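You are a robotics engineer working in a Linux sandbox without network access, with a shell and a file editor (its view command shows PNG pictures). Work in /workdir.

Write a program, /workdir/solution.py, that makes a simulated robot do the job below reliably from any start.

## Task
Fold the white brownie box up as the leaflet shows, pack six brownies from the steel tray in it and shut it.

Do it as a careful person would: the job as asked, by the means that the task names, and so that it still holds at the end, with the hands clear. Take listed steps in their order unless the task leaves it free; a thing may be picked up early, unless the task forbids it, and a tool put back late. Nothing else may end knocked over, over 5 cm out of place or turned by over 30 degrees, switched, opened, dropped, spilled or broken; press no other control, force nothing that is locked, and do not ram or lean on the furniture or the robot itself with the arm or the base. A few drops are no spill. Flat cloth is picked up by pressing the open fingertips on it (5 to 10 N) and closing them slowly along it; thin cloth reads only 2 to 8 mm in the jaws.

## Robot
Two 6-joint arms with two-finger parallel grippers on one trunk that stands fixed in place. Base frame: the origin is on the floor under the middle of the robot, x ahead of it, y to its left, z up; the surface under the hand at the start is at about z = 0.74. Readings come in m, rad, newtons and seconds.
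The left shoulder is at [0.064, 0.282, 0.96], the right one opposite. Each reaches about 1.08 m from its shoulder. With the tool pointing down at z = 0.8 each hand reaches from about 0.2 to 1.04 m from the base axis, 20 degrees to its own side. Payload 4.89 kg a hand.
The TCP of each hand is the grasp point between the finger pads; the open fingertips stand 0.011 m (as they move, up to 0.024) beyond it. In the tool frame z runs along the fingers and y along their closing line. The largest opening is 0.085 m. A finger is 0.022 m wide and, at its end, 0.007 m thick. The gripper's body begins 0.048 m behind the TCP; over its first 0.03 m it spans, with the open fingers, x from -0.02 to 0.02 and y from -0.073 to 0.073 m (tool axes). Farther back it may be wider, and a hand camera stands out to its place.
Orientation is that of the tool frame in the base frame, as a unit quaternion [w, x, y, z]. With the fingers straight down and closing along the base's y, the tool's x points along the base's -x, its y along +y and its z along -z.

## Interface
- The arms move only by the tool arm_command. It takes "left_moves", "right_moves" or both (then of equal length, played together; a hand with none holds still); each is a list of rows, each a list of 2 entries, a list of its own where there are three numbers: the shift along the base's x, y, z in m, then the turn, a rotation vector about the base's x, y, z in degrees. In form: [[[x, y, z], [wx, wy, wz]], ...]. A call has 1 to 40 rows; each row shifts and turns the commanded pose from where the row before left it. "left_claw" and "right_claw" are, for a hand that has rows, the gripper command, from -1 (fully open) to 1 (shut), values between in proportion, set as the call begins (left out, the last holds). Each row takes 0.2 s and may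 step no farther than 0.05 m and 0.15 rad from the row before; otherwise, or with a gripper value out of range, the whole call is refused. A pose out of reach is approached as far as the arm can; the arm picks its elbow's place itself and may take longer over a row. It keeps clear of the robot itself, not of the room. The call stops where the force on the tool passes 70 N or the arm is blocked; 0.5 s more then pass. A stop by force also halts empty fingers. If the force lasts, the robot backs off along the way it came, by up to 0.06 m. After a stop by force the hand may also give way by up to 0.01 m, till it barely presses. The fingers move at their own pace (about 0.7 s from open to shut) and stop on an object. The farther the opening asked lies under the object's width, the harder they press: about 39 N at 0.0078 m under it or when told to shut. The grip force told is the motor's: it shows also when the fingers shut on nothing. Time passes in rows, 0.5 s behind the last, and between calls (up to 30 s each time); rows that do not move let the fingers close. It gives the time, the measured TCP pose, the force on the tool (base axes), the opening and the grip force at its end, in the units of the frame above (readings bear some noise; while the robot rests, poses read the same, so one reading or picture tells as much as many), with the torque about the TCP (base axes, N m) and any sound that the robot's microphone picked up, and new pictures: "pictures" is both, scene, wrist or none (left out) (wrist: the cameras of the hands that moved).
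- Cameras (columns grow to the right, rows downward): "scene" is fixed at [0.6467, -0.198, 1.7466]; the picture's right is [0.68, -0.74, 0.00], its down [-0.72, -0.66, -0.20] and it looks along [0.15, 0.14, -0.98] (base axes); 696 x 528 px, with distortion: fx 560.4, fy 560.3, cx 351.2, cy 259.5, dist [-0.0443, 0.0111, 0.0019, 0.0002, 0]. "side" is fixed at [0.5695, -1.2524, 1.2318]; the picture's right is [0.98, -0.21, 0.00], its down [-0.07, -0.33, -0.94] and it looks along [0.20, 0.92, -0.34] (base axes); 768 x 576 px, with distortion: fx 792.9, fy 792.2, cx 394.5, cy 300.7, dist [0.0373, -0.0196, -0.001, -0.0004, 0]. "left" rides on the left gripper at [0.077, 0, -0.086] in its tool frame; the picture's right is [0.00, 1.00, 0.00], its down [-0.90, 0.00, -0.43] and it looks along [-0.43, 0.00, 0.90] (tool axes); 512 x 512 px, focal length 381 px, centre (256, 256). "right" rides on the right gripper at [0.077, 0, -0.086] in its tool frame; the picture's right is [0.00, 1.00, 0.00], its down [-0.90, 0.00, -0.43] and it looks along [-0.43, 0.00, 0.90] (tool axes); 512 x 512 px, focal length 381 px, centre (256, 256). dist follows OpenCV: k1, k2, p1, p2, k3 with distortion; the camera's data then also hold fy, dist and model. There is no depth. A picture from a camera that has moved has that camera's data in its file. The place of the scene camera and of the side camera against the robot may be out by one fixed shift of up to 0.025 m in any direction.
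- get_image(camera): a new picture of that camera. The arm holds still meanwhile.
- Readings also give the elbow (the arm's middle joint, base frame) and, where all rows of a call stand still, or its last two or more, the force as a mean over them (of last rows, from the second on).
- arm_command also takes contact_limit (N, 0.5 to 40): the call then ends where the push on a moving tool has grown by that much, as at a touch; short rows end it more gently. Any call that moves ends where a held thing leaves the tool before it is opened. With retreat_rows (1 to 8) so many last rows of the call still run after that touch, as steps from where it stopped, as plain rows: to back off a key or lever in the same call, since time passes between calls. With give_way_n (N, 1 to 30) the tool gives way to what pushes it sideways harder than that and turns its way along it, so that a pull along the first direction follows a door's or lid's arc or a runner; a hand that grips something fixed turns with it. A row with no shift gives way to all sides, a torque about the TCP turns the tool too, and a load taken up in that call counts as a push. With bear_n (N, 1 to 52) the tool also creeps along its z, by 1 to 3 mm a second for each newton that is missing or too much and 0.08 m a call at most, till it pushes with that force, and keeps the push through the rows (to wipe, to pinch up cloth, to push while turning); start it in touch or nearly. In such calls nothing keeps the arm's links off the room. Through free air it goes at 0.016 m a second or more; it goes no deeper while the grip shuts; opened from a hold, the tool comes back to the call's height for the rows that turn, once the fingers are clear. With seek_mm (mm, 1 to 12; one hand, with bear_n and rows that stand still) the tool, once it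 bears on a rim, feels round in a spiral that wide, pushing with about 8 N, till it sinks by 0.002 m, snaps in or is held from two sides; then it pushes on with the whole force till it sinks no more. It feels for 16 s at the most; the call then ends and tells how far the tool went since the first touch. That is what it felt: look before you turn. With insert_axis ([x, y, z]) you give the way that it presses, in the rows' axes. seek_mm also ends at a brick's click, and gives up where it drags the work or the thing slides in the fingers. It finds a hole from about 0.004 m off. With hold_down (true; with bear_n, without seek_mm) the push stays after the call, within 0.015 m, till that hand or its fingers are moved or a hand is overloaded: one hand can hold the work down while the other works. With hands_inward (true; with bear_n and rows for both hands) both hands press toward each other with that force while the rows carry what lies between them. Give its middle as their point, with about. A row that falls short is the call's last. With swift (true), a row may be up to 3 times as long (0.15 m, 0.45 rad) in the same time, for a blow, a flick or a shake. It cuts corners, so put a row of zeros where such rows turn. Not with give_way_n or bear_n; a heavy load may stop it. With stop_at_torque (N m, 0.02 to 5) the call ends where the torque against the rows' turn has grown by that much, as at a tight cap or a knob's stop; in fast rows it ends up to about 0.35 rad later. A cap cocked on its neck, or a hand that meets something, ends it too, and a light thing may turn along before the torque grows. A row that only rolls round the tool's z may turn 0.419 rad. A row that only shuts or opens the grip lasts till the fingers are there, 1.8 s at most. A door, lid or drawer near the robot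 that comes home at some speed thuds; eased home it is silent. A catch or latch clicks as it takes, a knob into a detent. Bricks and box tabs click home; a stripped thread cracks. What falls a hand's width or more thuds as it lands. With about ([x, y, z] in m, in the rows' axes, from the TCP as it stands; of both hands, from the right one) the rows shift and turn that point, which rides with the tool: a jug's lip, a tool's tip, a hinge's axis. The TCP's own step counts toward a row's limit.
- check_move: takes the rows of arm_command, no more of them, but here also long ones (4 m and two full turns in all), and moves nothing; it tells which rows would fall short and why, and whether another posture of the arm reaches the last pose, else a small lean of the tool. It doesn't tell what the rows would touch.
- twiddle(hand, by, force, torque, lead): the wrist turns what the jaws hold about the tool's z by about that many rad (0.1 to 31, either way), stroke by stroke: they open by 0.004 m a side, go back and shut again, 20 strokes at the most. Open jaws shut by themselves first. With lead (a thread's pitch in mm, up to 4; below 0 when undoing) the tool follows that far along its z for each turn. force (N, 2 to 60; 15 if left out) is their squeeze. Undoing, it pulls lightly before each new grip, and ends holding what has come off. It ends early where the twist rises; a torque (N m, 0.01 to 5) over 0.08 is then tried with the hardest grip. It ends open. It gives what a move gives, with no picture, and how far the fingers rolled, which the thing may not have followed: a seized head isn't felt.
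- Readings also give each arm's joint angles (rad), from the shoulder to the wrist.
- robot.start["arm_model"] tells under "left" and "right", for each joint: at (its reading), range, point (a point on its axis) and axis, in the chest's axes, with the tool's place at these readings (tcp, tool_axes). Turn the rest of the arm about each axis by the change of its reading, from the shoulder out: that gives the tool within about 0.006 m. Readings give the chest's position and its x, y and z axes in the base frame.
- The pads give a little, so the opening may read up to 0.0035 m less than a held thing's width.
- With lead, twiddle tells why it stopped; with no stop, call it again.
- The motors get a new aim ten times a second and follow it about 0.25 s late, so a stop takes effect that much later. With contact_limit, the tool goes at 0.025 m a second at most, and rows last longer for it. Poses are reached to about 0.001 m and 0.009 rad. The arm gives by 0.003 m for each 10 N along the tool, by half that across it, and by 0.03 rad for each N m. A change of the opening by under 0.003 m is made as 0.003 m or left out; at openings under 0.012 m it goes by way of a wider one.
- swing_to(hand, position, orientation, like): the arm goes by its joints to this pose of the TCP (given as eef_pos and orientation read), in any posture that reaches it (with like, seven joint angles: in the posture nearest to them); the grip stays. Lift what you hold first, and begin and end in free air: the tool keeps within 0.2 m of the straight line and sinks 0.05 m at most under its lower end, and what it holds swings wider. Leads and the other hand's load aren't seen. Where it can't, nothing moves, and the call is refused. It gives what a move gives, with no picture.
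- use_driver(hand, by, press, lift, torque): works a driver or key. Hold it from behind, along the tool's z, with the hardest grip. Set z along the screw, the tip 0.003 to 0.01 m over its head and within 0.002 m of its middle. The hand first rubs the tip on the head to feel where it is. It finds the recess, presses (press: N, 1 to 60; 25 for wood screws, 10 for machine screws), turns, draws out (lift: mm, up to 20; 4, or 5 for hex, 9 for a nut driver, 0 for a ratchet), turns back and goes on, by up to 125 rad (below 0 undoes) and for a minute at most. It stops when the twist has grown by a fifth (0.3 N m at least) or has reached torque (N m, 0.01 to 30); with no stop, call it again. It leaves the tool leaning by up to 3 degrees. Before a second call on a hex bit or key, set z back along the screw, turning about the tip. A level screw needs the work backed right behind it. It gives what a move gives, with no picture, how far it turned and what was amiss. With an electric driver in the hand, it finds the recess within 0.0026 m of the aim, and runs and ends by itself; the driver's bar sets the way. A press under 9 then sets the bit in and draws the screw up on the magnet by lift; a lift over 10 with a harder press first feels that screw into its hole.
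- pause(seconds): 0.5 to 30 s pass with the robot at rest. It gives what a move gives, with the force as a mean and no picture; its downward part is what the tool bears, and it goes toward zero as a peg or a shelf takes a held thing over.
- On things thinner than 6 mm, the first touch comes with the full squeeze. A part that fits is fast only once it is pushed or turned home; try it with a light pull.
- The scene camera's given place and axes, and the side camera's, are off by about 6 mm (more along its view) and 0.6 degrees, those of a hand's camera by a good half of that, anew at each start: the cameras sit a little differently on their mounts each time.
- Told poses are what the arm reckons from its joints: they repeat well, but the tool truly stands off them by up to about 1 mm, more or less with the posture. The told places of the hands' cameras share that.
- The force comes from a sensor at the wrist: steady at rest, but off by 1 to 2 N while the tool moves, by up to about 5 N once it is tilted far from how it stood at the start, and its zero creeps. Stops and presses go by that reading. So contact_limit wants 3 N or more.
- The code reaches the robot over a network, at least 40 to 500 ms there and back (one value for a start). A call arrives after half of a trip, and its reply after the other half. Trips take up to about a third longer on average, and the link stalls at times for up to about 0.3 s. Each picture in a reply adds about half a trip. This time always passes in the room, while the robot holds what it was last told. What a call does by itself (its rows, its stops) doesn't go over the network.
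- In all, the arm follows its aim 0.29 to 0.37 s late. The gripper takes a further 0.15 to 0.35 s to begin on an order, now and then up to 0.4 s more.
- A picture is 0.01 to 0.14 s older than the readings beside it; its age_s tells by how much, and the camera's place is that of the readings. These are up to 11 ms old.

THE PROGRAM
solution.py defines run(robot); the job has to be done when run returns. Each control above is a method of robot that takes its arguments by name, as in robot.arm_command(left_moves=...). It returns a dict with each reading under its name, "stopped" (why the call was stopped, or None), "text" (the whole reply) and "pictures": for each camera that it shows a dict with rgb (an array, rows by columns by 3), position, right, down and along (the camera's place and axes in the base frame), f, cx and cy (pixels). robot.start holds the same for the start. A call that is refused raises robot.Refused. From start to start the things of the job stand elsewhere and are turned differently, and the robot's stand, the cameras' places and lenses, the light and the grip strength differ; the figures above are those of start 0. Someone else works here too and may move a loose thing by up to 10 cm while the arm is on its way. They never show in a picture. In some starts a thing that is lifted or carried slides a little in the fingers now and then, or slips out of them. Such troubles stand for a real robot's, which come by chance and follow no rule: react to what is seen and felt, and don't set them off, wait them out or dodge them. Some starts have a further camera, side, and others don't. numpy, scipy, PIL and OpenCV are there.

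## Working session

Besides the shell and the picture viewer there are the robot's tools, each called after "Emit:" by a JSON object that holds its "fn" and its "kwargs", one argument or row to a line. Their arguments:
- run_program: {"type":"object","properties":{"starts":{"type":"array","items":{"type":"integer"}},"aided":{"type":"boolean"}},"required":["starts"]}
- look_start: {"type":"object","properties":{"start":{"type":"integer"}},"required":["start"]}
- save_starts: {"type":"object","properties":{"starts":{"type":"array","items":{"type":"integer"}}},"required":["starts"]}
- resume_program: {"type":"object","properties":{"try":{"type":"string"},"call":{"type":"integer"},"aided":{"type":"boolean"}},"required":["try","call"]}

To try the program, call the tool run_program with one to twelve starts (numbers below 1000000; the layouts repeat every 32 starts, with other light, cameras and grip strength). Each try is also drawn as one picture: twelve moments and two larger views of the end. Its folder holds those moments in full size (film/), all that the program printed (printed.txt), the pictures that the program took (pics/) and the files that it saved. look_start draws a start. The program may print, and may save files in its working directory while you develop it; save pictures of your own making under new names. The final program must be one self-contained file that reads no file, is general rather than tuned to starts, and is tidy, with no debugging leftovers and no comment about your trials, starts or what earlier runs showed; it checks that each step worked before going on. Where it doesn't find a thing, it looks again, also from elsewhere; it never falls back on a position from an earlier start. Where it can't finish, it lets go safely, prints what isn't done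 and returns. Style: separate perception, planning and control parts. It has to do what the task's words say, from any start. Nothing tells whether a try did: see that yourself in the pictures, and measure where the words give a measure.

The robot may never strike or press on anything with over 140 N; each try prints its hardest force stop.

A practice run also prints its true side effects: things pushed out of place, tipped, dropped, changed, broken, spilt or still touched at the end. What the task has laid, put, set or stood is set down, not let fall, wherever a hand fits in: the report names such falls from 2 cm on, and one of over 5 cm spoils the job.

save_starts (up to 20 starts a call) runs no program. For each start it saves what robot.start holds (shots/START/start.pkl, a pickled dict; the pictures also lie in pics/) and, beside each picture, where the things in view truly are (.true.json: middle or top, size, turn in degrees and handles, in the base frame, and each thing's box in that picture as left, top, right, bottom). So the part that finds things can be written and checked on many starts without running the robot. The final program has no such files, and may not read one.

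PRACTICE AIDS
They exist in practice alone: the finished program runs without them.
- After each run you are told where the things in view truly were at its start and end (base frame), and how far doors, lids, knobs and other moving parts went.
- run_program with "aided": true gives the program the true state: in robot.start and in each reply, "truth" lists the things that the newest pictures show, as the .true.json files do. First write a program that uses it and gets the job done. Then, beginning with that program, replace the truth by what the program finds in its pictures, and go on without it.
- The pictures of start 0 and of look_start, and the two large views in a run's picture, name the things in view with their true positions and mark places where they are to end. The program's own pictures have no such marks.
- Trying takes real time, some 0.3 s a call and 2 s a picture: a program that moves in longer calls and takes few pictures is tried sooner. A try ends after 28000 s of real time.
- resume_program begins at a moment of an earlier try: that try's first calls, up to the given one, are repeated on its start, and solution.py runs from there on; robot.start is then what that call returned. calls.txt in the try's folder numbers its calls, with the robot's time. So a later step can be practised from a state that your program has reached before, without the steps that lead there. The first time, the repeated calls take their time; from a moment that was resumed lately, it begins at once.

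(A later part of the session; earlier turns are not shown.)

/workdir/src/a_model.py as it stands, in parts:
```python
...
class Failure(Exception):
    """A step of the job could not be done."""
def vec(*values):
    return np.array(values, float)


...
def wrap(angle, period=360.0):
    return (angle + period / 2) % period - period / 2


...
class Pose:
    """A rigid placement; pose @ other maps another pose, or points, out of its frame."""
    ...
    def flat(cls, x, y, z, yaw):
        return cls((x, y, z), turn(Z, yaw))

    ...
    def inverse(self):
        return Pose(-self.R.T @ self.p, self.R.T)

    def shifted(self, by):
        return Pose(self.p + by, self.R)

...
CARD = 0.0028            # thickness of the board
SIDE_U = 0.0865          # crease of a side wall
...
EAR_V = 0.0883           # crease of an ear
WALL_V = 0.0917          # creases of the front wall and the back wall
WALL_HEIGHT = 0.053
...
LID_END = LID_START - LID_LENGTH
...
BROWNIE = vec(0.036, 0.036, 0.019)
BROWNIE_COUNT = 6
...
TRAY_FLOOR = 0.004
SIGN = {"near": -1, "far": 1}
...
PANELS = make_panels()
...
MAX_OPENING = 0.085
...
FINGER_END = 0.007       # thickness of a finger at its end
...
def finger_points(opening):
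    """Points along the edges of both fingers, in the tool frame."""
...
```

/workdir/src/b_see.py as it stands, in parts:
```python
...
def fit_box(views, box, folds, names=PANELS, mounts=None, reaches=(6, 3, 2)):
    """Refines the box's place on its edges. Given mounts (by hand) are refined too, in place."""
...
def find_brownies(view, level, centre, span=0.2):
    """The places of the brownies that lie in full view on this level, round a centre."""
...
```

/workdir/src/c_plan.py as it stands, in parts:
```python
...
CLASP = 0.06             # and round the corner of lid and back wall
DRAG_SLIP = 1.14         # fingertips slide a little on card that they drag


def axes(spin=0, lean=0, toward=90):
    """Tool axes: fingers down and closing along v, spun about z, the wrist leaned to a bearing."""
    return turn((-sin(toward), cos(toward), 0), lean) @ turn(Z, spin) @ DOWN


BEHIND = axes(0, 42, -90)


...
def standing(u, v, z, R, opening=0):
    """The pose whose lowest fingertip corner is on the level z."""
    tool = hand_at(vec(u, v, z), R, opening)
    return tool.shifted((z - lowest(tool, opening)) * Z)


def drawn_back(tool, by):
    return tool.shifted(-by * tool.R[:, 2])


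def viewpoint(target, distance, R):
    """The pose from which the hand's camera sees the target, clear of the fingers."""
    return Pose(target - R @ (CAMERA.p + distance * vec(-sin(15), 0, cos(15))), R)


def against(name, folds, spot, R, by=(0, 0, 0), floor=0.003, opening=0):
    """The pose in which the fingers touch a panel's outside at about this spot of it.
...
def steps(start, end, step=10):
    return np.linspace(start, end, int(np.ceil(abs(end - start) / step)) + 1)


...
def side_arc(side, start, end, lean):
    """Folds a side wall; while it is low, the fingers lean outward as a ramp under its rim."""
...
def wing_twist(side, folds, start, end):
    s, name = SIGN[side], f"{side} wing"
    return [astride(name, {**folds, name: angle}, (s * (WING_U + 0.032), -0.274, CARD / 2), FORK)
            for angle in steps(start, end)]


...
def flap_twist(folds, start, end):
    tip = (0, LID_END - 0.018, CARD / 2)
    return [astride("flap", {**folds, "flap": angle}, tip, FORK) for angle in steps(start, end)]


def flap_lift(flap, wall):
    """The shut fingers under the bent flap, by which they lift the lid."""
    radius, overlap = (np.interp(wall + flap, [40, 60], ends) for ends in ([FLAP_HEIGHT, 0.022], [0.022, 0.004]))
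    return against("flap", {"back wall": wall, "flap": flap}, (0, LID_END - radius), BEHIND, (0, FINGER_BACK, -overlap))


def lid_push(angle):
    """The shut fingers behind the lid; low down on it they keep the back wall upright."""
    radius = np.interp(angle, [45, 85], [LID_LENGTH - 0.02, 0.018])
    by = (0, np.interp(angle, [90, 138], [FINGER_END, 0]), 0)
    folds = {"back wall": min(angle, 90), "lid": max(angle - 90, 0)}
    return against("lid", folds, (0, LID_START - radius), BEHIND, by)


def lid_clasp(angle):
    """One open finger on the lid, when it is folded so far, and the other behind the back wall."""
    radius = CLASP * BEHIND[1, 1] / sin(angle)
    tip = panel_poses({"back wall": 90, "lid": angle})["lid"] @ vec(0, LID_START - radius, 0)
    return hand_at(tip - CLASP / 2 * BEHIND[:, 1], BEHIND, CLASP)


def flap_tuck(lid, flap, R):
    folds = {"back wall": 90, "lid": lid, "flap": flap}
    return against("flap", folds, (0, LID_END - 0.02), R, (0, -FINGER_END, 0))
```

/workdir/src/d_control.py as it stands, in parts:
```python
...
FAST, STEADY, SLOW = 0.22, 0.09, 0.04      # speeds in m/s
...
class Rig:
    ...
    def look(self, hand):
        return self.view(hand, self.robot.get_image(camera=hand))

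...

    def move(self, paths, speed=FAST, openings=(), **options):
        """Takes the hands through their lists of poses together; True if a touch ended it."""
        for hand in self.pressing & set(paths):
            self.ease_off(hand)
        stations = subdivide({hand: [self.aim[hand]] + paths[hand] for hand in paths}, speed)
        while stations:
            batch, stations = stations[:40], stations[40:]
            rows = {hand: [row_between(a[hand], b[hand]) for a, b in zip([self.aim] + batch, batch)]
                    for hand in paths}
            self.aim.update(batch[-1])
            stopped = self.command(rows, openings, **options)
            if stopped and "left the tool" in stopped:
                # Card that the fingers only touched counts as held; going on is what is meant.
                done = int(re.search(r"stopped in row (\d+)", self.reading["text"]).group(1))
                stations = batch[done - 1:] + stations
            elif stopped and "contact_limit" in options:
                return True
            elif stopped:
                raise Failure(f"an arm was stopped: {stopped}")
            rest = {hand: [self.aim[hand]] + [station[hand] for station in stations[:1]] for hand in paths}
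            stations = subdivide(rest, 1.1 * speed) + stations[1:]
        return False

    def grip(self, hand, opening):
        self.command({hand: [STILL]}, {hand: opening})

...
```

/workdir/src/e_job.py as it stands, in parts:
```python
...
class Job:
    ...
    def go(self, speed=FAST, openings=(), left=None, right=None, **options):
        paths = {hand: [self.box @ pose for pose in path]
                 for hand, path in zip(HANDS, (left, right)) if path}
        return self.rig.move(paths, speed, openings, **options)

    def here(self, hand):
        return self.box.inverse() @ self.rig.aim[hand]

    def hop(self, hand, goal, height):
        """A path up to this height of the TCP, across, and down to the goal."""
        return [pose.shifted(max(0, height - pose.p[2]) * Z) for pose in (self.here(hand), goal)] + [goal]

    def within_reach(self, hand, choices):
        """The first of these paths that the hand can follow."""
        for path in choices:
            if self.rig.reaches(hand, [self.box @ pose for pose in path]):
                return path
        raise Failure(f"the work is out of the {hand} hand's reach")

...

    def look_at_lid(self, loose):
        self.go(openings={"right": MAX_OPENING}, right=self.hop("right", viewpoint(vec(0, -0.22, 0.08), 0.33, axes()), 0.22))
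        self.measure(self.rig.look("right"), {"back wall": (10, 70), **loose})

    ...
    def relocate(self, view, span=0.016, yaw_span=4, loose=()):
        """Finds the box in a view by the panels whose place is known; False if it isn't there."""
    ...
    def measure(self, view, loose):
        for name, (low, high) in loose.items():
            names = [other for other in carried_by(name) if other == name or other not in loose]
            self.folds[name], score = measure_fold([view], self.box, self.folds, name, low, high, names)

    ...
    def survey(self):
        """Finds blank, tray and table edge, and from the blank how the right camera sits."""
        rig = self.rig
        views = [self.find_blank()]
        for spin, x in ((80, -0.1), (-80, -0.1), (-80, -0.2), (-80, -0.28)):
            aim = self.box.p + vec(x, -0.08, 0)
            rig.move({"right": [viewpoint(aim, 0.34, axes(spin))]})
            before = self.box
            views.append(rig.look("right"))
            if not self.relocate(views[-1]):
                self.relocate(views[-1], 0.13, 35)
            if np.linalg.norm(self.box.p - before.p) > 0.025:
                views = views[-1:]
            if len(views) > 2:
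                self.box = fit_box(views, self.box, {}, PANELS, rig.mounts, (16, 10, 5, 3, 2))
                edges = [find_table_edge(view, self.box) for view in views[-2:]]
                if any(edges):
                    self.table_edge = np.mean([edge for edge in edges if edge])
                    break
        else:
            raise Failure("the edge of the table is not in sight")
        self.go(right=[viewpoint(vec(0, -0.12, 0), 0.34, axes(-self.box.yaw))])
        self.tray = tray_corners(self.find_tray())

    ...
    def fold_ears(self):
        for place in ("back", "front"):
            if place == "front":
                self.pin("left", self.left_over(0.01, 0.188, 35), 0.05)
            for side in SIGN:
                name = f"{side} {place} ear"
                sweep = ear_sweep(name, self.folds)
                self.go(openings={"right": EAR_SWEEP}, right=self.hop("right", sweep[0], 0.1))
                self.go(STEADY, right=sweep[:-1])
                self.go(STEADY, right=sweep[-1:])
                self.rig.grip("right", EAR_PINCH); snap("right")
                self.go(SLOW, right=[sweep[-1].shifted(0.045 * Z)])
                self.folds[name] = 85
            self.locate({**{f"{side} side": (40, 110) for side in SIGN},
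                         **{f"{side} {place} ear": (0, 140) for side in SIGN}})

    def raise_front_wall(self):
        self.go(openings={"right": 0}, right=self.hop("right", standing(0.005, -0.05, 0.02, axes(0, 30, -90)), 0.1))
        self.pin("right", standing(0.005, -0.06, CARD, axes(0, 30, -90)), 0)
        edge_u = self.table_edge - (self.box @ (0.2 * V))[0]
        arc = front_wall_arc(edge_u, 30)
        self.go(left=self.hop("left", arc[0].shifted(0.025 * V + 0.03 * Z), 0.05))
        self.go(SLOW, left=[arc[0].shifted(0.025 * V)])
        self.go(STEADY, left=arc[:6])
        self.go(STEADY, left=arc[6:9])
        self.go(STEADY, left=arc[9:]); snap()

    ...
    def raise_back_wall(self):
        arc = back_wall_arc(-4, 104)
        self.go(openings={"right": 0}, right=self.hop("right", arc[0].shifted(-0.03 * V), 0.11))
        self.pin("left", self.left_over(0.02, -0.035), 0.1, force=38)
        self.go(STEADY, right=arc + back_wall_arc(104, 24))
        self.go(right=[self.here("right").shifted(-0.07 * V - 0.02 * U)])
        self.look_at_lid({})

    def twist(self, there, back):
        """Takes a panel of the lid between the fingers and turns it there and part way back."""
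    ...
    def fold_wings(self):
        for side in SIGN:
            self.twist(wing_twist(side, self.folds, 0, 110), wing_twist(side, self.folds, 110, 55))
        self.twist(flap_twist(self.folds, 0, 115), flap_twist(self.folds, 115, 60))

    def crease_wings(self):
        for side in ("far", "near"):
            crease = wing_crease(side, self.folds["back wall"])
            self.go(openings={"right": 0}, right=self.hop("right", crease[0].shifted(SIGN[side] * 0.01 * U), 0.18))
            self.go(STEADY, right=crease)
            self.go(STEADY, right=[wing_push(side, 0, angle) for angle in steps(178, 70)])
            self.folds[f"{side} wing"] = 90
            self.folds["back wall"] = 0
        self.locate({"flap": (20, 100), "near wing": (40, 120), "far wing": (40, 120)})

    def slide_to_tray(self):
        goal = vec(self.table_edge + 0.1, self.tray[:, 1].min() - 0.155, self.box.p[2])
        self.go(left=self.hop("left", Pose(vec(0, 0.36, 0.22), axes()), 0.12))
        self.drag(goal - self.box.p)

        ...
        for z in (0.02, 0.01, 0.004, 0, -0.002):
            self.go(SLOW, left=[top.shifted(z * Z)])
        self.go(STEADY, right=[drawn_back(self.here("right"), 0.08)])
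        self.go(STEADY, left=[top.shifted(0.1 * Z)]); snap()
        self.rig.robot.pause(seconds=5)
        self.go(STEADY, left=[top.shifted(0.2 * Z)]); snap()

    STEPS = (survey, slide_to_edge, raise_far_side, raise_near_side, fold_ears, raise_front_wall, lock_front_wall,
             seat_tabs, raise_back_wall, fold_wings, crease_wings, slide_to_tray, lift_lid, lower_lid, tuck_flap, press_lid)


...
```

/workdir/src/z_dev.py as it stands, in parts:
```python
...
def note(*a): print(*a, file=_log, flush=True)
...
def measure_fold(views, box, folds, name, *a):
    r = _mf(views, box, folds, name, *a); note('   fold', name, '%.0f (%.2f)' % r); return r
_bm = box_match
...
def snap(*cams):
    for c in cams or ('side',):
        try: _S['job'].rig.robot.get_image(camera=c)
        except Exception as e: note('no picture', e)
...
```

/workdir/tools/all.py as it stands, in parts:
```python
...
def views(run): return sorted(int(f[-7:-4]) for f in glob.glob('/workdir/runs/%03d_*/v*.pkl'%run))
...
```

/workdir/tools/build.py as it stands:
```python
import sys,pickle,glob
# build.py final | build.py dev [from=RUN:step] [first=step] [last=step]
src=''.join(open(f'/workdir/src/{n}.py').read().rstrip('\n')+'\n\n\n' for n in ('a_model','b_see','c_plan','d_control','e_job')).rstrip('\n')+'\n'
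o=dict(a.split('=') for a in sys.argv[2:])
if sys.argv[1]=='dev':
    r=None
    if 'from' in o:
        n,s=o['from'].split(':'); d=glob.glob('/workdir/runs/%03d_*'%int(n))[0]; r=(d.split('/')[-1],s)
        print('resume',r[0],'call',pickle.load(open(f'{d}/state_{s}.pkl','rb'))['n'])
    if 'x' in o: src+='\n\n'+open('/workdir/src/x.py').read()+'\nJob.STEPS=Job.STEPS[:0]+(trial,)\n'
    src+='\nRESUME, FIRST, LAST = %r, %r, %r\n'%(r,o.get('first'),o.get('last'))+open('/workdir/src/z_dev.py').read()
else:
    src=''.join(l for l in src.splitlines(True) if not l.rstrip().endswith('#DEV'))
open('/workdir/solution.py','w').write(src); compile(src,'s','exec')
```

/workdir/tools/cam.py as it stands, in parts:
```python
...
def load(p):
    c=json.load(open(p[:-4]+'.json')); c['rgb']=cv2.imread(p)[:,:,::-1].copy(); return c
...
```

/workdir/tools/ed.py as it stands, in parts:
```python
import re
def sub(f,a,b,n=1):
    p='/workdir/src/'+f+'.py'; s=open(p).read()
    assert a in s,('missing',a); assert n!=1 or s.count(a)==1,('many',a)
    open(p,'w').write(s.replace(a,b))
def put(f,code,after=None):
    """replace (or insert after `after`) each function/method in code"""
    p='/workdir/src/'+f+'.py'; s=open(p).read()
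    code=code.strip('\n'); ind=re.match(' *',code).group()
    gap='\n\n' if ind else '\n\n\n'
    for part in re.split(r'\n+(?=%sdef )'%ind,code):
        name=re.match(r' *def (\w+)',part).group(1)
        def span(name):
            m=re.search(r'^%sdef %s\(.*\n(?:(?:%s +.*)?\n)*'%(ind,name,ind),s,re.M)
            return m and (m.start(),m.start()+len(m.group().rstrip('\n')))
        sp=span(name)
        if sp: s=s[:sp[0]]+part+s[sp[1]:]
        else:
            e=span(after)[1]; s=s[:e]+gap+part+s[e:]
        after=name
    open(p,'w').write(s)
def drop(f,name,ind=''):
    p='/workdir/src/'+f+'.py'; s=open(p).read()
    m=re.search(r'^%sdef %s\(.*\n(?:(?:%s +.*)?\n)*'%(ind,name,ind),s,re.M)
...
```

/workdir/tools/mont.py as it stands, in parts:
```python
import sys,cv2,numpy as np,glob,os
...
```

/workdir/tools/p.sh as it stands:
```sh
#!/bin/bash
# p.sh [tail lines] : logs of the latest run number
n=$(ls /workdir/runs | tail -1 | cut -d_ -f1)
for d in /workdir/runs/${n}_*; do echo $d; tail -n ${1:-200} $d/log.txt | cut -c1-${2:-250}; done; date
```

```bash
cd /workdir && nproc && cat > /tmp/e.py <<'EOF'
exec(open('/workdir/tools/ed.py').read())
sub('c_plan','DRAG_SLIP =','''BROWNIE_FREE = 0.046     # and round a brownie,
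BROWNIE_HELD = 0.033     # which they then hold with 2 to 3 N
DRAG_SLIP =''')
sub('c_plan','''

def axes(''','''SLOTS = [vec(u, v, CARD) for u in (0.046, 0, -0.046) for v in (-0.033, 0.026)]


def axes(''')
put('c_plan','''
def beyond_walls(points):
    """How far outside the box's walls the points are; below 0 inside."""
    return np.max(abs(points[..., :2]) - (SIDE_U, EAR_V), -1)

def is_packed(brownie):
    """Whether it lies in the box and leaves room for the wings and the flap."""
    corners = brownie @ (BROWNIE * list(product((-0.5, 0.5), (-0.5, 0.5), (0,))))
    return beyond_walls(corners).max() < -0.01

def finger_room(tool, brownies):
    """The least gap between the fingers, open round a brownie, and other brownies or the walls."""
    points = tool @ finger_points(BROWNIE_FREE)
    low = points[points[:, 2] < WALL_HEIGHT]
    gaps = [(np.sign(beyond_walls(tool.p)) * beyond_walls(low)).min() - 0.005]
    low = points[points[:, 2] < BROWNIE[2] + TRAY_FLOOR]
    gaps += [abs(brownie.inverse() @ low)[:, :2].max(1).min() - BROWNIE[0] / 2 for brownie in brownies]
    return min(gaps)

def transfers(brownie, others):
    """Pairs of poses in which a hand could take this brownie and set it down in a free slot."""
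    for slot, quarter, lean in product(SLOTS, (0, -90, 90), (8, 15, 22)):
        hold = standing(0, 0, 0.003, axes(0, lean, 180), BROWNIE_HELD)
        take = Pose.flat(*brownie.p, wrap(brownie.yaw, 90) + quarter) @ hold
        leave = hold.shifted(slot + 0.0005 * Z)
        vacant = all(abs(other.p - slot).max() > BROWNIE[0] + 0.003 for other in others)
        if vacant and min(finger_room(take, others), finger_room(leave, others)) > 0:
            yield take, leave
''',after='flap_twist')
sub('d_control','''    def move(self, paths, speed=FAST, openings=(), **options):
        """Takes the hands through their lists of poses together; True if a touch ended it."""''','''    def move(self, paths, speed=FAST, openings=(), carrying=False, **options):
        """Takes the hands through their lists of poses together; True if a touch or a loss ended it."""''')
sub('d_control','''            if stopped and "left the tool" in stopped:
''','''            if stopped and "left the tool" in stopped:
                if carrying:
                    return True
''')
put('d_control','''
    def holds(self, hand):
        return self.reading[f"{hand}_grasp_force"] > 0.45
''',after='opening')
put('e_job','''
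    def look_at_brownies(self):
        """Finds the box anew, and the brownies in and round it (box frame)."""
        middle = vec(0.03, 0.11, 0)
        self.go(openings={"left": MAX_OPENING}, left=self.hop("left", viewpoint(middle, 0.42, axes(-self.box.yaw)), 0.1))
        view = self.rig.look("left")
        self.relocate(self.rig.look("right"))
        found = find_brownies(view, self.box.p[2] + TRAY_FLOOR, self.box @ middle, 0.3)
        return [self.box.inverse() @ place for place in found]

    def plan_transfer(self, brownie, others):
        return self.within_reach("left", ([take, leave, take.shifted(0.07 * Z), leave.shifted(0.07 * Z)]
                                          for take, leave in transfers(brownie, others)))

    def transfer(self, brownie, others):
        rig = self.rig
        self.go(left=self.plan_transfer(brownie, others)[2:3])
        near = find_brownies(rig.look("left"), self.box.p[2] + TRAY_FLOOR, self.box @ brownie.p, 0.07)
        near = [self.box.inverse() @ place for place in near]
        near = [place for place in near if np.linalg.norm(place.p - brownie.p) < 0.008]
        if not near:
            return
        take, leave, over_take, over_leave = self.plan_transfer(near[0], others)
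        rig.grip("left", BROWNIE_FREE)
        self.go(STEADY, left=[take.shifted(0.022 * Z)])
        if self.go(SLOW, left=[take], contact_limit=4):
            return self.go(left=[over_take])
        rig.grip("left", BROWNIE_HELD)
        self.go(STEADY, left=[over_take], carrying=True)
        if rig.holds("left"):
            gate = over_leave.shifted(vec(-leave.p[0], 0.06 - leave.p[1], 0))
            self.go(left=[gate, over_leave], carrying=True)
        if rig.holds("left"):
            self.go(STEADY, left=[leave.shifted(0.006 * Z), leave.shifted(0.002 * Z), leave], carrying=True)
        rig.grip("left", BROWNIE_FREE)
        self.go(left=self.hop("left", self.here("left"), 0.1)[:1])

    def pack(self):
        self.go(openings={"right": MAX_OPENING}, right=[viewpoint(vec(0, -0.1, 0), 0.44, axes(0, 20, -90))])
        for _ in range(2 * BROWNIE_COUNT):
            brownies = self.look_at_brownies()
            loose = [brownie for brownie in brownies if not is_packed(brownie)]
            if len(brownies) - len(loose) == BROWNIE_COUNT:
                return
            if loose:
                brownie = min(loose, key=lambda place: np.linalg.norm(place.p))
                self.transfer(brownie, [other for other in brownies if other is not brownie])
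        raise Failure("not all brownies are in the box")

    def lift_lid(self):
        flap = self.folds["flap"]
        stop = against("front wall", self.folds, (0, WALL_V + 0.03), FRONT, (0, -FINGER_END, 0))
        lift = [flap_lift(flap, wall) for wall in steps(0, 102, 6)]
        self.go(openings={"right": 0, "left": 0}, right=self.hop("right", lift[0].shifted(-0.03 * V + 0.015 * Z), 0.1),
                left=self.hop("left", stop.shifted(0.015 * V), 0.12))
        self.go(STEADY, left=[stop], right=[lift[0].shifted(-0.02 * V)] + lift); snap('scene')
        self.go(STEADY, right=lift[:1:-1]); snap('scene')
        self.go(STEADY, right=[self.here("right").shifted(-0.04 * V)])

    def tuck_flap(self):
        R = FRONT
        self.go(STEADY, left=[self.here("left").shifted(0.05 * V + 0.01 * Z)])
        self.go(STEADY, left=self.hop("left", flap_tuck(62, 40, R), 0.17))
        for flap in (60, 75, 90, 110):
            self.go(SLOW, left=[flap_tuck(66, flap, R)])
        snap()
        for lid in (72, 76, 80):
            self.go(SLOW, left=[flap_tuck(lid, 110, R)], right=[lid_clasp(lid)])
        snap()
        self.go(SLOW, left=[self.here("left").shifted(0.015 * V + 0.003 * Z)]); snap()
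''',after='slide_to_tray')
sub('c_plan','BEHIND = axes(0, 42, -90)','BEHIND = axes(0, 42, -90)\nFRONT = axes(0, 42, 90)')
sub('e_job','slide_to_tray, lift_lid','slide_to_tray, pack, lift_lid')
EOF
python3 /tmp/e.py && cp runs/035*/state_end.pkl runs/035_start19/state_pack.pkl && python3 tools/build.py dev from=35:pack
```

```text
2
resume 035_start19 call 233
```

Emit:
{"fn": "resume_program", "kwargs": {
  "try": "035_start19",
  "call": 233,
  "aided": true
}}

```text
start 19: the program ran to its end; ended at 522 s after 94 calls; force stops 0; side effects: none; picture: runs/036_start19/film.png
truly, at the start (base frame, m): white brownie box middle [0.846, -0.151, 0.741], turned 146.0 degrees; brownie middle [0.712, 0.121, 0.753], turned -87.0 degrees; white brownie box inside top [0.845, -0.152, 0.743], turned 146.0 degrees; brownie middle [0.709, 0.181, 0.753], turned -90.0 degrees; brownie middle [0.844, 0.188, 0.753], turned -87.0 degrees; brownie middle [0.776, 0.185, 0.753], turned -84.0 degrees; brownie middle [0.78, 0.125, 0.753], turned -90.0 degrees; brownie middle [0.848, 0.128, 0.753], turned -84.0 degrees; white brownie box right lid wing middle [0.629, -0.288, 0.741], turned to 0.0 degrees (shut 90.0, open 0.0); white brownie box right back ear middle [0.687, -0.185, 0.741], turned to 0.0 degrees (shut 90.0, open 0.0); white brownie box lid middle [0.717, -0.342, 0.741], turned to 0.0 degrees (shut 90.0, open 0.0); white brownie box lid flap middle [0.656, -0.432, 0.741], turned to 0.0 degrees (shut 90.0, open 0.0); steel tray middle [0.778, 0.155, 0.745], turned -87.0 degrees; white brownie box back wall middle [0.78, -0.249, 0.741], turned to -0.0 degrees (shut 90.0, open 0.0); white brownie box right side middle [0.752, -0.087, 0.741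], turned to 0.0 degrees (shut 90.0, open 0.0); white brownie box left lid wing middle [0.8, -0.403, 0.741], turned to 0.0 degrees (shut 90.0, open 0.0)
truly, at the end (base frame, m): white brownie box middle [0.697, -0.067, 0.741], turned -178.0 degrees; brownie middle [0.746, -0.097, 0.752], turned -87.0 degrees; white brownie box inside top [0.698, -0.068, 0.743], turned -178.0 degrees; brownie middle [0.744, -0.039, 0.752], turned -87.0 degrees; brownie middle [0.701, -0.1, 0.752], turned -88.0 degrees; brownie middle [0.698, -0.04, 0.752], turned -88.0 degrees; brownie middle [0.655, -0.102, 0.752], turned -88.0 degrees; brownie middle [0.846, 0.185, 0.753], turned -84.0 degrees; white brownie box wall top middle [0.694, 0.022, 0.794], turned to 94.7 degrees (shut 90.0, open 0.0); white brownie box front wall middle [0.694, 0.025, 0.768], turned to 89.5 degrees (shut 90.0, open 0.0); white brownie box inner wall middle [0.694, 0.018, 0.768], turned to 84.5 degrees (shut 90.0, open 0.0); white brownie box right lid wing middle [0.626, -0.304, 0.766], turned to 90.0 degrees (shut 90.0, open 0.0); white brownie box right front ear middle [0.636, 0.019, 0.768], turned to 89.6 degrees (shut 90.0, open 0.0); white brownie box lid middle [0.707, -0.298, 0.746], turned to -0.8 degrees (shut 90.0, open 0.0); white brownie box left lid wing middle [0.789, -0.297, 0.766], turned to 90.3 degrees (shut 90.0, open 0.0); white brownie box lid flap middle [0.712, -0.396, 0.766], turned to 54.2 degrees (shut 90.0, open 0.0)
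truly, parts that move: white brownie box right lid wing turns from 90 (shut) to 0 (open) degrees: 0 at the start, 0 to 90 on the way, 90 at the end; white brownie box right back ear turns from 90 (shut) to 0 (open) degrees: 0 at the start, 0 to 84.2 on the way, 83.8 at the end; white brownie box lid turns from 90 (shut) to 0 (open) degrees: 0 at the start, -0.8 to 0 on the way, -0.8 at the end; white brownie box lid flap turns from 90 (shut) to 0 (open) degrees: 0 at the start, 0 to 54.2 on the way, 54.2 at the end; white brownie box back wall turns from 90 (shut) to 0 (open) degrees: -0 at the start, -0 to 2.2 on the way, 2.2 at the end; white brownie box right side turns from 90 (shut) to 0 (open) degrees: 0 at the start, 0 to 89.8 on the way, 89.8 at the end; white brownie box left lid wing turns from 90 (shut) to 0 (open) degrees: 0 at the start, 0 to 90.3 on the way, 90.3 at the end; white brownie box left side turns from 90 (shut) to 0 (open) degrees: 89.7 at the start, 89.7 to 89.8 on the way, 89.8 at the end
```

```bash
cd /workdir && tools/p.sh 180 170 | grep -v "match" | awk 'NR<14 || !/transfer|look_at/ || /stopped/' ; python3 tools/crop.py 4 400 0.16 0,0,0.09
```

```text
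/workdir/runs/036_start19
== pack after call 233 real 76
#234 408s pack R(-37 -216 319.0) F(0 0 -0) w85.2 B(0 0 0 y-1 t0) nlw=90 nbe=84 lf=54 bw=2 ns=90 flw=90 fbe=84 fs=90 fw=90 nfe=90 wt=95 iw=84 ffe=90
#235 411s look_at_brownies L(-2 111 319.8) F(0 0 0) w85.2
#238 414s transfer L(21 197 101.2) F(0 0 1) w85.2
#240 416s transfer L(20 196 101.2) F(-0 0 0) w46.4
#241 417s transfer L(19 195 53.7) F(0 0 1) w46.4
#242 419s transfer L(18 194 30.9) F(-0 0 0) w46.4
#243 420s transfer L(19 194 31.2) F(-0 0 1) w33.1 g2
#244 422s transfer L(19 195 101.4) F(-0 0 -0) w33.1 g2
#245 424s transfer L(42 -33 101.0) F(-0 0 -0) w33.1 g2
#246 426s transfer L(43 -33 30.8) F(-0 0 0) w33.1 g2
#247 427s transfer L(43 -33 30.8) F(-0 1 0) w46.0
#288 483s transfer L(-3 26 32.0) F(-0 0 2) w33.5 g2 stopped in row 6 (left hand): the held thing left the tool
Traceback (most recent call last):
  File "solution.py", line 1295, in run
    todo[k](job)
    ~~~~~~~^^^^^
  File "solution.py", line 1159, in pack
    raise Failure("not all brownies are in the box")
<run_path>.Failure: not all brownies are in the box

real 211 {'nlw': 90, 'nbe': 84, 'lid': -1, 'lf': 54, 'bw': 2, 'ns': 90, 'flw': 90, 'fbe': 84, 'fs': 90, 'fw': 90, 'nfe': 90, 'wt': 95, 'iw': 84, 'ffe': 90}
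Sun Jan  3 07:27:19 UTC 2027
1 pictures
```

View /workdir/view/a.png

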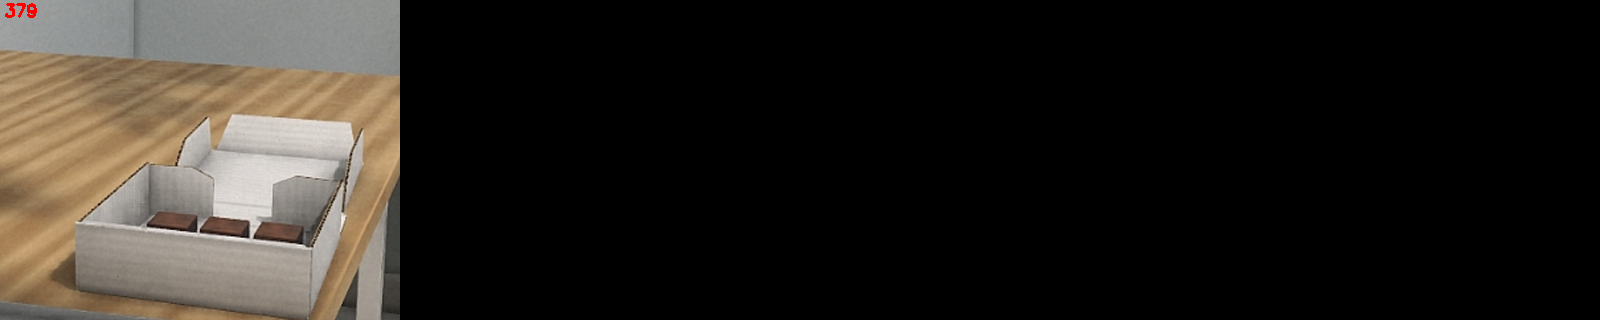

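```bash
cd /workdir && python3 tools/mont.py a 2 400r $(ls runs/036*/pics/*_left.png | tail -1) $(ls runs/036*/pics/*_right.png | tail -1); tail -3 runs/036*/calls.txt | cut -c1-100
```

```text
325 520.8 s get_image
326 521.5 s get_image
327 521.5 s get_image
```

View /workdir/view/a.png

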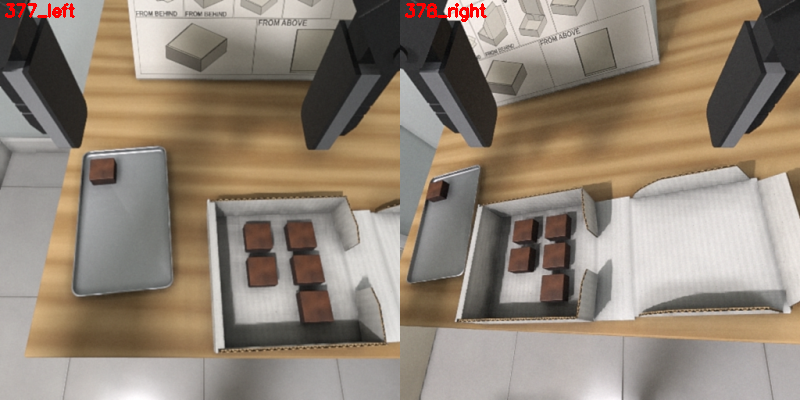

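```bash
cd /workdir && cat > /tmp/e.py <<'EOF'
exec(open('/workdir/tools/ed.py').read())
put('e_job','''
    def look_at_brownies(self):
        """The brownies in and round the box (box frame), from as many places as it takes."""
        found = []
        for u, v in ((0.07, 0.12), (0.15, 0.23), (0, 0), (0, 0.25), (0.15, 0.05)):
            poses = ([viewpoint(vec(u, v, 0), 0.42, axes(-self.box.yaw, lean, 150))] for lean in (0, 10, 20))
            self.go(openings={"left": MAX_OPENING}, left=self.within_reach("left", poses))
            for place in find_brownies(self.rig.look("left"), self.box.p[2] + TRAY_FLOOR, self.box @ vec(u, v, 0), 0.25):
                place = self.box.inverse() @ place
                if all(np.linalg.norm(place.p - other.p) > 0.025 for other in found):
                    found.append(place)
            if len(found) >= BROWNIE_COUNT:
                break
        return found
''')
import pickle
s=pickle.load(open('/workdir/runs/036_start19/state_pack.pkl','rb')); s['n']=325; pickle.dump(s,open('/workdir/runs/036_start19/state_pack.pkl','wb'))
EOF
python3 /tmp/e.py && python3 tools/build.py dev from=36:pack
```

```text
resume 036_start19 call 325
```

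Emit:
{"fn": "resume_program", "kwargs": {
  "try": "036_start19",
  "call": 325,
  "aided": true
}}

```text
start 19: the program ran to its end; ended at 609 s after 57 calls; force stops 0; side effects: none; picture: runs/037_start19/film.png
truly, at the start (base frame, m): white brownie box middle [0.846, -0.151, 0.741], turned 146.0 degrees; brownie middle [0.712, 0.121, 0.753], turned -87.0 degrees; white brownie box inside top [0.845, -0.152, 0.743], turned 146.0 degrees; brownie middle [0.709, 0.181, 0.753], turned -90.0 degrees; brownie middle [0.844, 0.188, 0.753], turned -87.0 degrees; brownie middle [0.776, 0.185, 0.753], turned -84.0 degrees; brownie middle [0.78, 0.125, 0.753], turned -90.0 degrees; brownie middle [0.848, 0.128, 0.753], turned -84.0 degrees; white brownie box right lid wing middle [0.629, -0.288, 0.741], turned to 0.0 degrees (shut 90.0, open 0.0); white brownie box right back ear middle [0.687, -0.185, 0.741], turned to 0.0 degrees (shut 90.0, open 0.0); white brownie box lid middle [0.717, -0.342, 0.741], turned to 0.0 degrees (shut 90.0, open 0.0); white brownie box lid flap middle [0.656, -0.432, 0.741], turned to 0.0 degrees (shut 90.0, open 0.0); steel tray middle [0.778, 0.155, 0.745], turned -87.0 degrees; white brownie box back wall middle [0.78, -0.249, 0.741], turned to -0.0 degrees (shut 90.0, open 0.0); white brownie box right side middle [0.752, -0.087, 0.741], turned to 0.0 degrees (shut 90.0, open 0.0); white brownie box left lid wing middle [0.8, -0.403, 0.741], turned to 0.0 degrees (shut 90.0, open 0.0)
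truly, at the end (base frame, m): white brownie box middle [0.697, -0.064, 0.741], turned -177.0 degrees; brownie middle [0.746, -0.095, 0.752], turned -87.0 degrees; white brownie box inside top [0.697, -0.066, 0.743], turned -177.0 degrees; brownie middle [0.744, -0.036, 0.752], turned -87.0 degrees; brownie middle [0.701, -0.097, 0.752], turned -87.0 degrees; brownie middle [0.698, -0.038, 0.752], turned -87.0 degrees; brownie middle [0.655, -0.1, 0.752], turned -88.0 degrees; brownie middle [0.651, -0.04, 0.752], turned -87.0 degrees; white brownie box back wall middle [0.701, -0.157, 0.768], turned to 87.6 degrees (shut 90.0, open 0.0); white brownie box right back ear middle [0.644, -0.155, 0.768], turned to 89.5 degrees (shut 90.0, open 0.0); white brownie box left back ear middle [0.758, -0.15, 0.768], turned to 89.5 degrees (shut 90.0, open 0.0); white brownie box lid middle [0.698, -0.071, 0.794], turned to 92.8 degrees (shut 90.0, open 0.0); white brownie box right lid wing middle [0.615, -0.072, 0.773], turned to 89.2 degrees (shut 90.0, open 0.0); white brownie box left lid wing middle [0.78, -0.064, 0.773], turned to 89.5 degrees (shut 90.0, open 0.0); white brownie box right side middle [0.611, -0.068, 0.768], turned to 89.7 degrees (shut 90.0, open 0.0); white brownie box left side middle [0.784, -0.06, 0.768], turned to 89.7 degrees (shut 90.0, open 0.0)
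truly, parts that move: white brownie box right lid wing turns from 90 (shut) to 0 (open) degrees: 0 at the start, 0 to 90 on the way, 89.2 at the end; white brownie box right back ear turns from 90 (shut) to 0 (open) degrees: 0 at the start, 0 to 90.1 on the way, 89.5 at the end; white brownie box lid turns from 90 (shut) to 0 (open) degrees: 0 at the start, -0.8 to 92.8 on the way, 92.8 at the end; white brownie box lid flap turns from 90 (shut) to 0 (open) degrees: 0 at the start, 0 to 97.3 on the way, 87 at the end; white brownie box back wall turns from 90 (shut) to 0 (open) degrees: -0 at the start, -0 to 90.5 on the way, 87.6 at the end; white brownie box right side turns from 90 (shut) to 0 (open) degrees: 0 at the start, 0 to 89.8 on the way, 89.7 at the end; white brownie box left lid wing turns from 90 (shut) to 0 (open) degrees: 0 at the start, 0 to 90.3 on the way, 89.5 at the end; white brownie box wall top turns from 90 (shut) to 0 (open) degrees: 94.7 at the start, 94.6 to 94.7 on the way, 94.6 at the end
```

```bash
cd /workdir && tools/p.sh 180 170 | grep -v "match" | awk '!/transfer|look_at/ || /stopped/' ; python3 tools/crop.py 4 400 0.16 0,0,0.09
```

```text
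/workdir/runs/037_start19
== pack after call 325 real 117
#326 522s pack R(-37 -216 319.0) F(-0 1 -0) w85.2 B(0 0 0 y-1 t0) nlw=90 nbe=84 lf=54 bw=2 ns=90 flw=90 fbe=84 fs=90 fw=90 nfe=90 wt=95 iw=84 ffe=90
== lift_lid after call 341 real 142
#342 545s lift_lid L(0 129 44.7) F(0 -3 -2) w0.0 R(-0 -385 40.6) F(1 0 -1) w0.0
#343 553s lift_lid L(0 114 44.6) F(0 -2 -2) w0.0 R(-1 -51 246.1) F(-0 0 1) w0.0 B(0 1 0 y-1 t0) lid=14 lf=61
#345 560s lift_lid R(1 -344 74.2) F(0 1 -1) w0.0 lid=1 lf=55
#347 562s lift_lid R(0 -384 74.3) F(0 1 -1) w0.0
== lower_lid after call 347 real 178
#348 566s lower_lid R(0 -271 147.7) F(1 0 -1) w0.0
#349 570s lower_lid R(0 -117 86.3) F(1 -1 0) w0.0 B(1 1 0 y0 t0) nbe=89 lid=31 bw=77 fbe=89
#350 571s lower_lid R(0 -113 85.1) F(0 -0 0) w0.0 bw=81
#351 572s lower_lid R(0 -108 87.3) F(1 -1 -1) w0.0 bw=84
#352 573s lower_lid R(0 -102 87.4) F(0 -1 -0) w0.0 bw=88
#353 574s lower_lid R(-0 -95 85.8) F(1 -3 -0) w0.0 B(0 2 0 y-1 t0) lid=42 bw=90
#355 575s lower_lid R(-0 -94 85.3) F(0 -0 0) w59.5 B(1 2 0 y0 t0)
#356 577s lower_lid R(0 -83 70.4) F(0 1 2) w60.5 g2 lid=63
== tuck_flap after call 357 real 211
#358 578s tuck_flap L(0 164 55.3) F(-0 -3 -2) w0.0
#359 582s tuck_flap L(-1 102 149.1) F(0 -3 -2) w0.0
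#360 583s tuck_flap L(0 105 127.8) F(-0 -3 -1) w0.0 lid=66 lf=62
#361 584s tuck_flap L(-1 101 122.7) F(-0 -2 -0) w0.0 B(0 1 0 y0 t0) lid=70 lf=66 bw=87
#362 585s tuck_flap L(0 97 121.2) F(0 -1 -1) w0.0 B(1 1 0 y-1 t0) lf=76
#363 586s tuck_flap L(-0 91 117.6) F(1 1 0) w0.0 B(1 1 0 y0 t0) lid=72 lf=95 bw=85
#365 587s tuck_flap L(0 94 100.7) F(-1 0 -0) w0.0 R(0 -83 65.0) F(2 -4 2) w60.5 g2 B(1 1 0 y-1 t0) lid=77 lf=97
#366 588s tuck_flap L(-0 98 89.4) F(1 0 -0) w0.0 R(0 -82 61.5) F(1 -2 0) w60.1 g1 B(0 2 0 y0 t0) lid=80 lf=95
#367 589s tuck_flap L(-0 99 77.1) F(-2 2 -0) w0.0 R(0 -83 57.8) F(1 -3 2) w60.5 g2 B(1 1 0 y0 t0) lid=84 bw=87
#369 590s tuck_flap L(0 113 79.7) F(-0 -3 -2) w0.0 B(0 3 0 y0 t0) lf=92
== press_lid after call 370 real 241
#371 592s press_lid L(0 73 113.8) F(-0 -2 -1) w0.0
#372 594s press_lid L(0 74 100.2) F(-0 -2 0) w0.0
#373 595s press_lid L(-0 73 89.4) F(0 -2 0) w0.0 lid=88 lf=90
#374 596s press_lid L(0 74 83.1) F(-0 -2 -1) w0.0 lid=91
#375 596s press_lid L(-0 73 79.3) F(0 -2 -1) w0.0 lf=88
#376 597s press_lid L(0 74 77.1) F(-0 -2 -1) w0.0 lid=93
#377 599s press_lid R(-0 -136 115.9) F(0 1 -1) w59.5
#378 601s press_lid L(-0 74 179.4) F(0 -2 -1) w0.0
#381 608s press_lid L(0 73 279.5) F(0 -2 -2) w0.0
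== end after call 382
real 267 {'nlw': 89, 'nbe': 90, 'lid': 93, 'lf': 87, 'bw': 88, 'ns': 90, 'flw': 90, 'fbe': 90, 'fs': 90, 'fw': 90, 'nfe': 90, 'wt': 95, 'iw': 85, 'ffe': 90}
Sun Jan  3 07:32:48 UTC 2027
7 pictures
```

View /workdir/view/a.png

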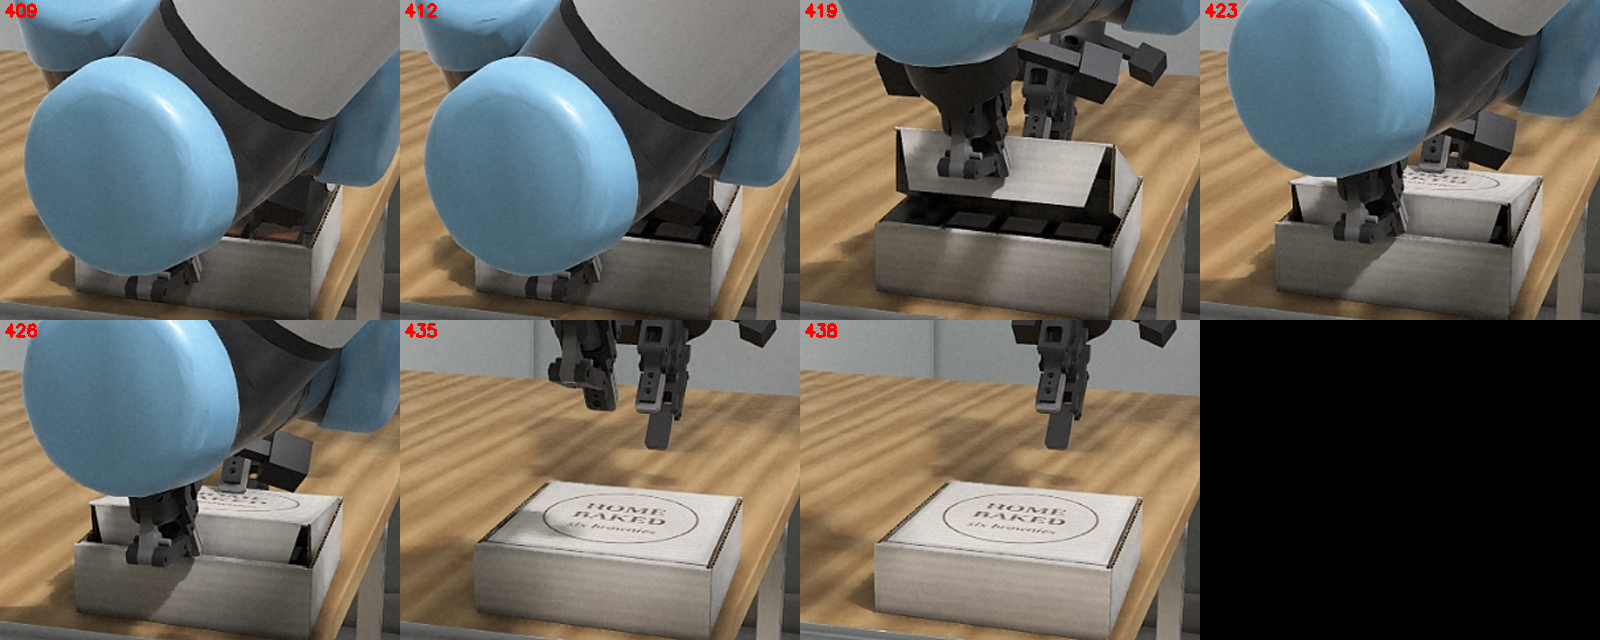

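```bash
cd /workdir
cat > /tmp/e.py <<'EOF'
exec(open('/workdir/tools/ed.py').read())
drop('e_job','look_at_lid','    ')
put('e_job','''
    def locate(self, loose=(), v=-0.08):
        """Looks at the box from above, finds it anew and measures the loose folds in their ranges."""
        for distance in (0.4, 0.47):
            pose = viewpoint(v * V, distance, axes(-self.box.yaw))
            up, *path = self.hop("right", pose, 0.095 if self.folds else 0.04)
            self.go(right=[up])
            self.go(openings={"right": MAX_OPENING}, right=path)
            view = self.rig.look("right")
            if self.relocate(view, loose=loose) or self.relocate(view, 0.15, 40, loose):
                return self.measure(view, dict(loose))
        raise Failure("the box is lost from sight")

    def crease_side(self, side):
        self.go(SLOW, right=side_arc(side, 140, 168, 0) + side_arc(side, 168, 168, 0))
        self.go(STEADY, right=side_arc(side, 168, 80, 0))
        self.folds.update({f"{side} side": 90, f"{side} front ear": -45, f"{side} back ear": -45})

    def fold_wings(self):
        for side in SIGN:
            self.twist(wing_twist(side, self.folds, 0, 110), wing_twist(side, self.folds, 110, 55))
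        self.twist(flap_twist(self.folds, 0, 115), flap_twist(self.folds, 115, 60))
        self.folds.update({"near wing": 55, "far wing": 55, "flap": 55})
        self.locate({"back wall": (0, 70), "flap": (0, 100), "near wing": (0, 120), "far wing": (0, 120)}, -0.2)

    def lower_lid(self):
        push = [lid_push(angle) for angle in steps(8, 138, 5)]
        self.go(STEADY, right=[push[0].shifted(-0.05 * V)] + push[:17])
        self.go(SLOW, right=push[17:])
        self.rig.grip("right", CLASP)
        self.go(SLOW, right=[lid_clasp(angle) for angle in (56, 60, 66)])

    def tuck_flap(self):
        self.go(STEADY, left=[self.here("left").shifted(0.05 * V + 0.01 * Z)])
        self.go(STEADY, left=self.hop("left", flap_tuck(62, 40), 0.17))
        self.go(SLOW, left=[flap_tuck(66, flap) for flap in steps(60, 112)])
        for lid in (72, 76, 80):
            self.go(SLOW, left=[flap_tuck(lid, 112)], right=[lid_clasp(lid)])
        self.go(SLOW, left=[self.here("left").shifted(0.015 * V + 0.003 * Z)])

    def press_lid(self):
        top = standing(0, 0.06, WALL_HEIGHT + CARD, FRONT)
        self.go(STEADY, left=self.hop("left", top.shifted(0.03 * Z), 0.13))
        self.go(SLOW, left=[top.shifted(-0.002 * Z)])
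        self.go(STEADY, right=[drawn_back(self.here("right"), 0.08)])
        self.go(left=self.hop("left", Pose(vec(0, 0.3, 0.22), axes()), 0.16))
        self.folds.update({"back wall": 90, "lid": 90, "flap": 90})
        self.go(openings={"right": MAX_OPENING}, right=self.hop("right", viewpoint(0.04 * Z, 0.32, axes(0, 25, 180)), 0.2))
        self.measure(self.rig.look("right"), {"lid": (30, 95)}); snap()
''')
sub('e_job','self.look_at_lid({})','self.locate({"back wall": (0, 70)}, -0.2)')
sub('e_job','"far wing": (40, 120)})','"far wing": (40, 120)}, -0.2)')
sub('c_plan','def flap_tuck(lid, flap, R):','def flap_tuck(lid, flap):')
sub('c_plan','(0, LID_END - 0.02), R, (0','(0, LID_END - 0.02), FRONT, (0')
sub('e_job','''        self.go(right=[viewpoint(vec(0, -0.12, 0), 0.34, axes(-self.box.yaw))])
''','''        self.go(right=[viewpoint(vec(0, -0.22, 0), 0.34, axes(-self.box.yaw))])
        self.go(left=[viewpoint(vec(0, 0.11, 0), 0.28, axes(-self.box.yaw))])
        views.append(rig.look("left"))
        self.box = fit_box(views, self.box, {}, PANELS, rig.mounts, (16, 10, 5, 3, 2))
''')
sub('e_job','''; snap("right")''','',0)
sub('e_job',"; snap('scene')",'',0)
sub('e_job',"arc[9:]); snap()",'arc[9:])')
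sub('e_job',"""        self.go(STEADY, left=arc[:6])
        self.go(STEADY, left=arc[6:9])
        self.go(STEADY, left=arc[9:])""","        self.go(STEADY, left=arc)")
sub('e_job','''        flap = self.folds["flap"]
''','''        flap = 55
''')
sub('e_job','''    def slide_to_tray(self):
''','''    def slide_to_tray(self):
        self.folds.update({"flap": 55, "near wing": 90, "far wing": 90})
''')
sub('z_dev',"note('   fold', name, '%.0f (%.2f)' % r)","note('   fold', name, '%.0f (%.2f)' % r, 'true', _S['truth'].get(name))")
EOF
python3 /tmp/e.py && python3 tools/build.py dev
```

```text
(no output)
```

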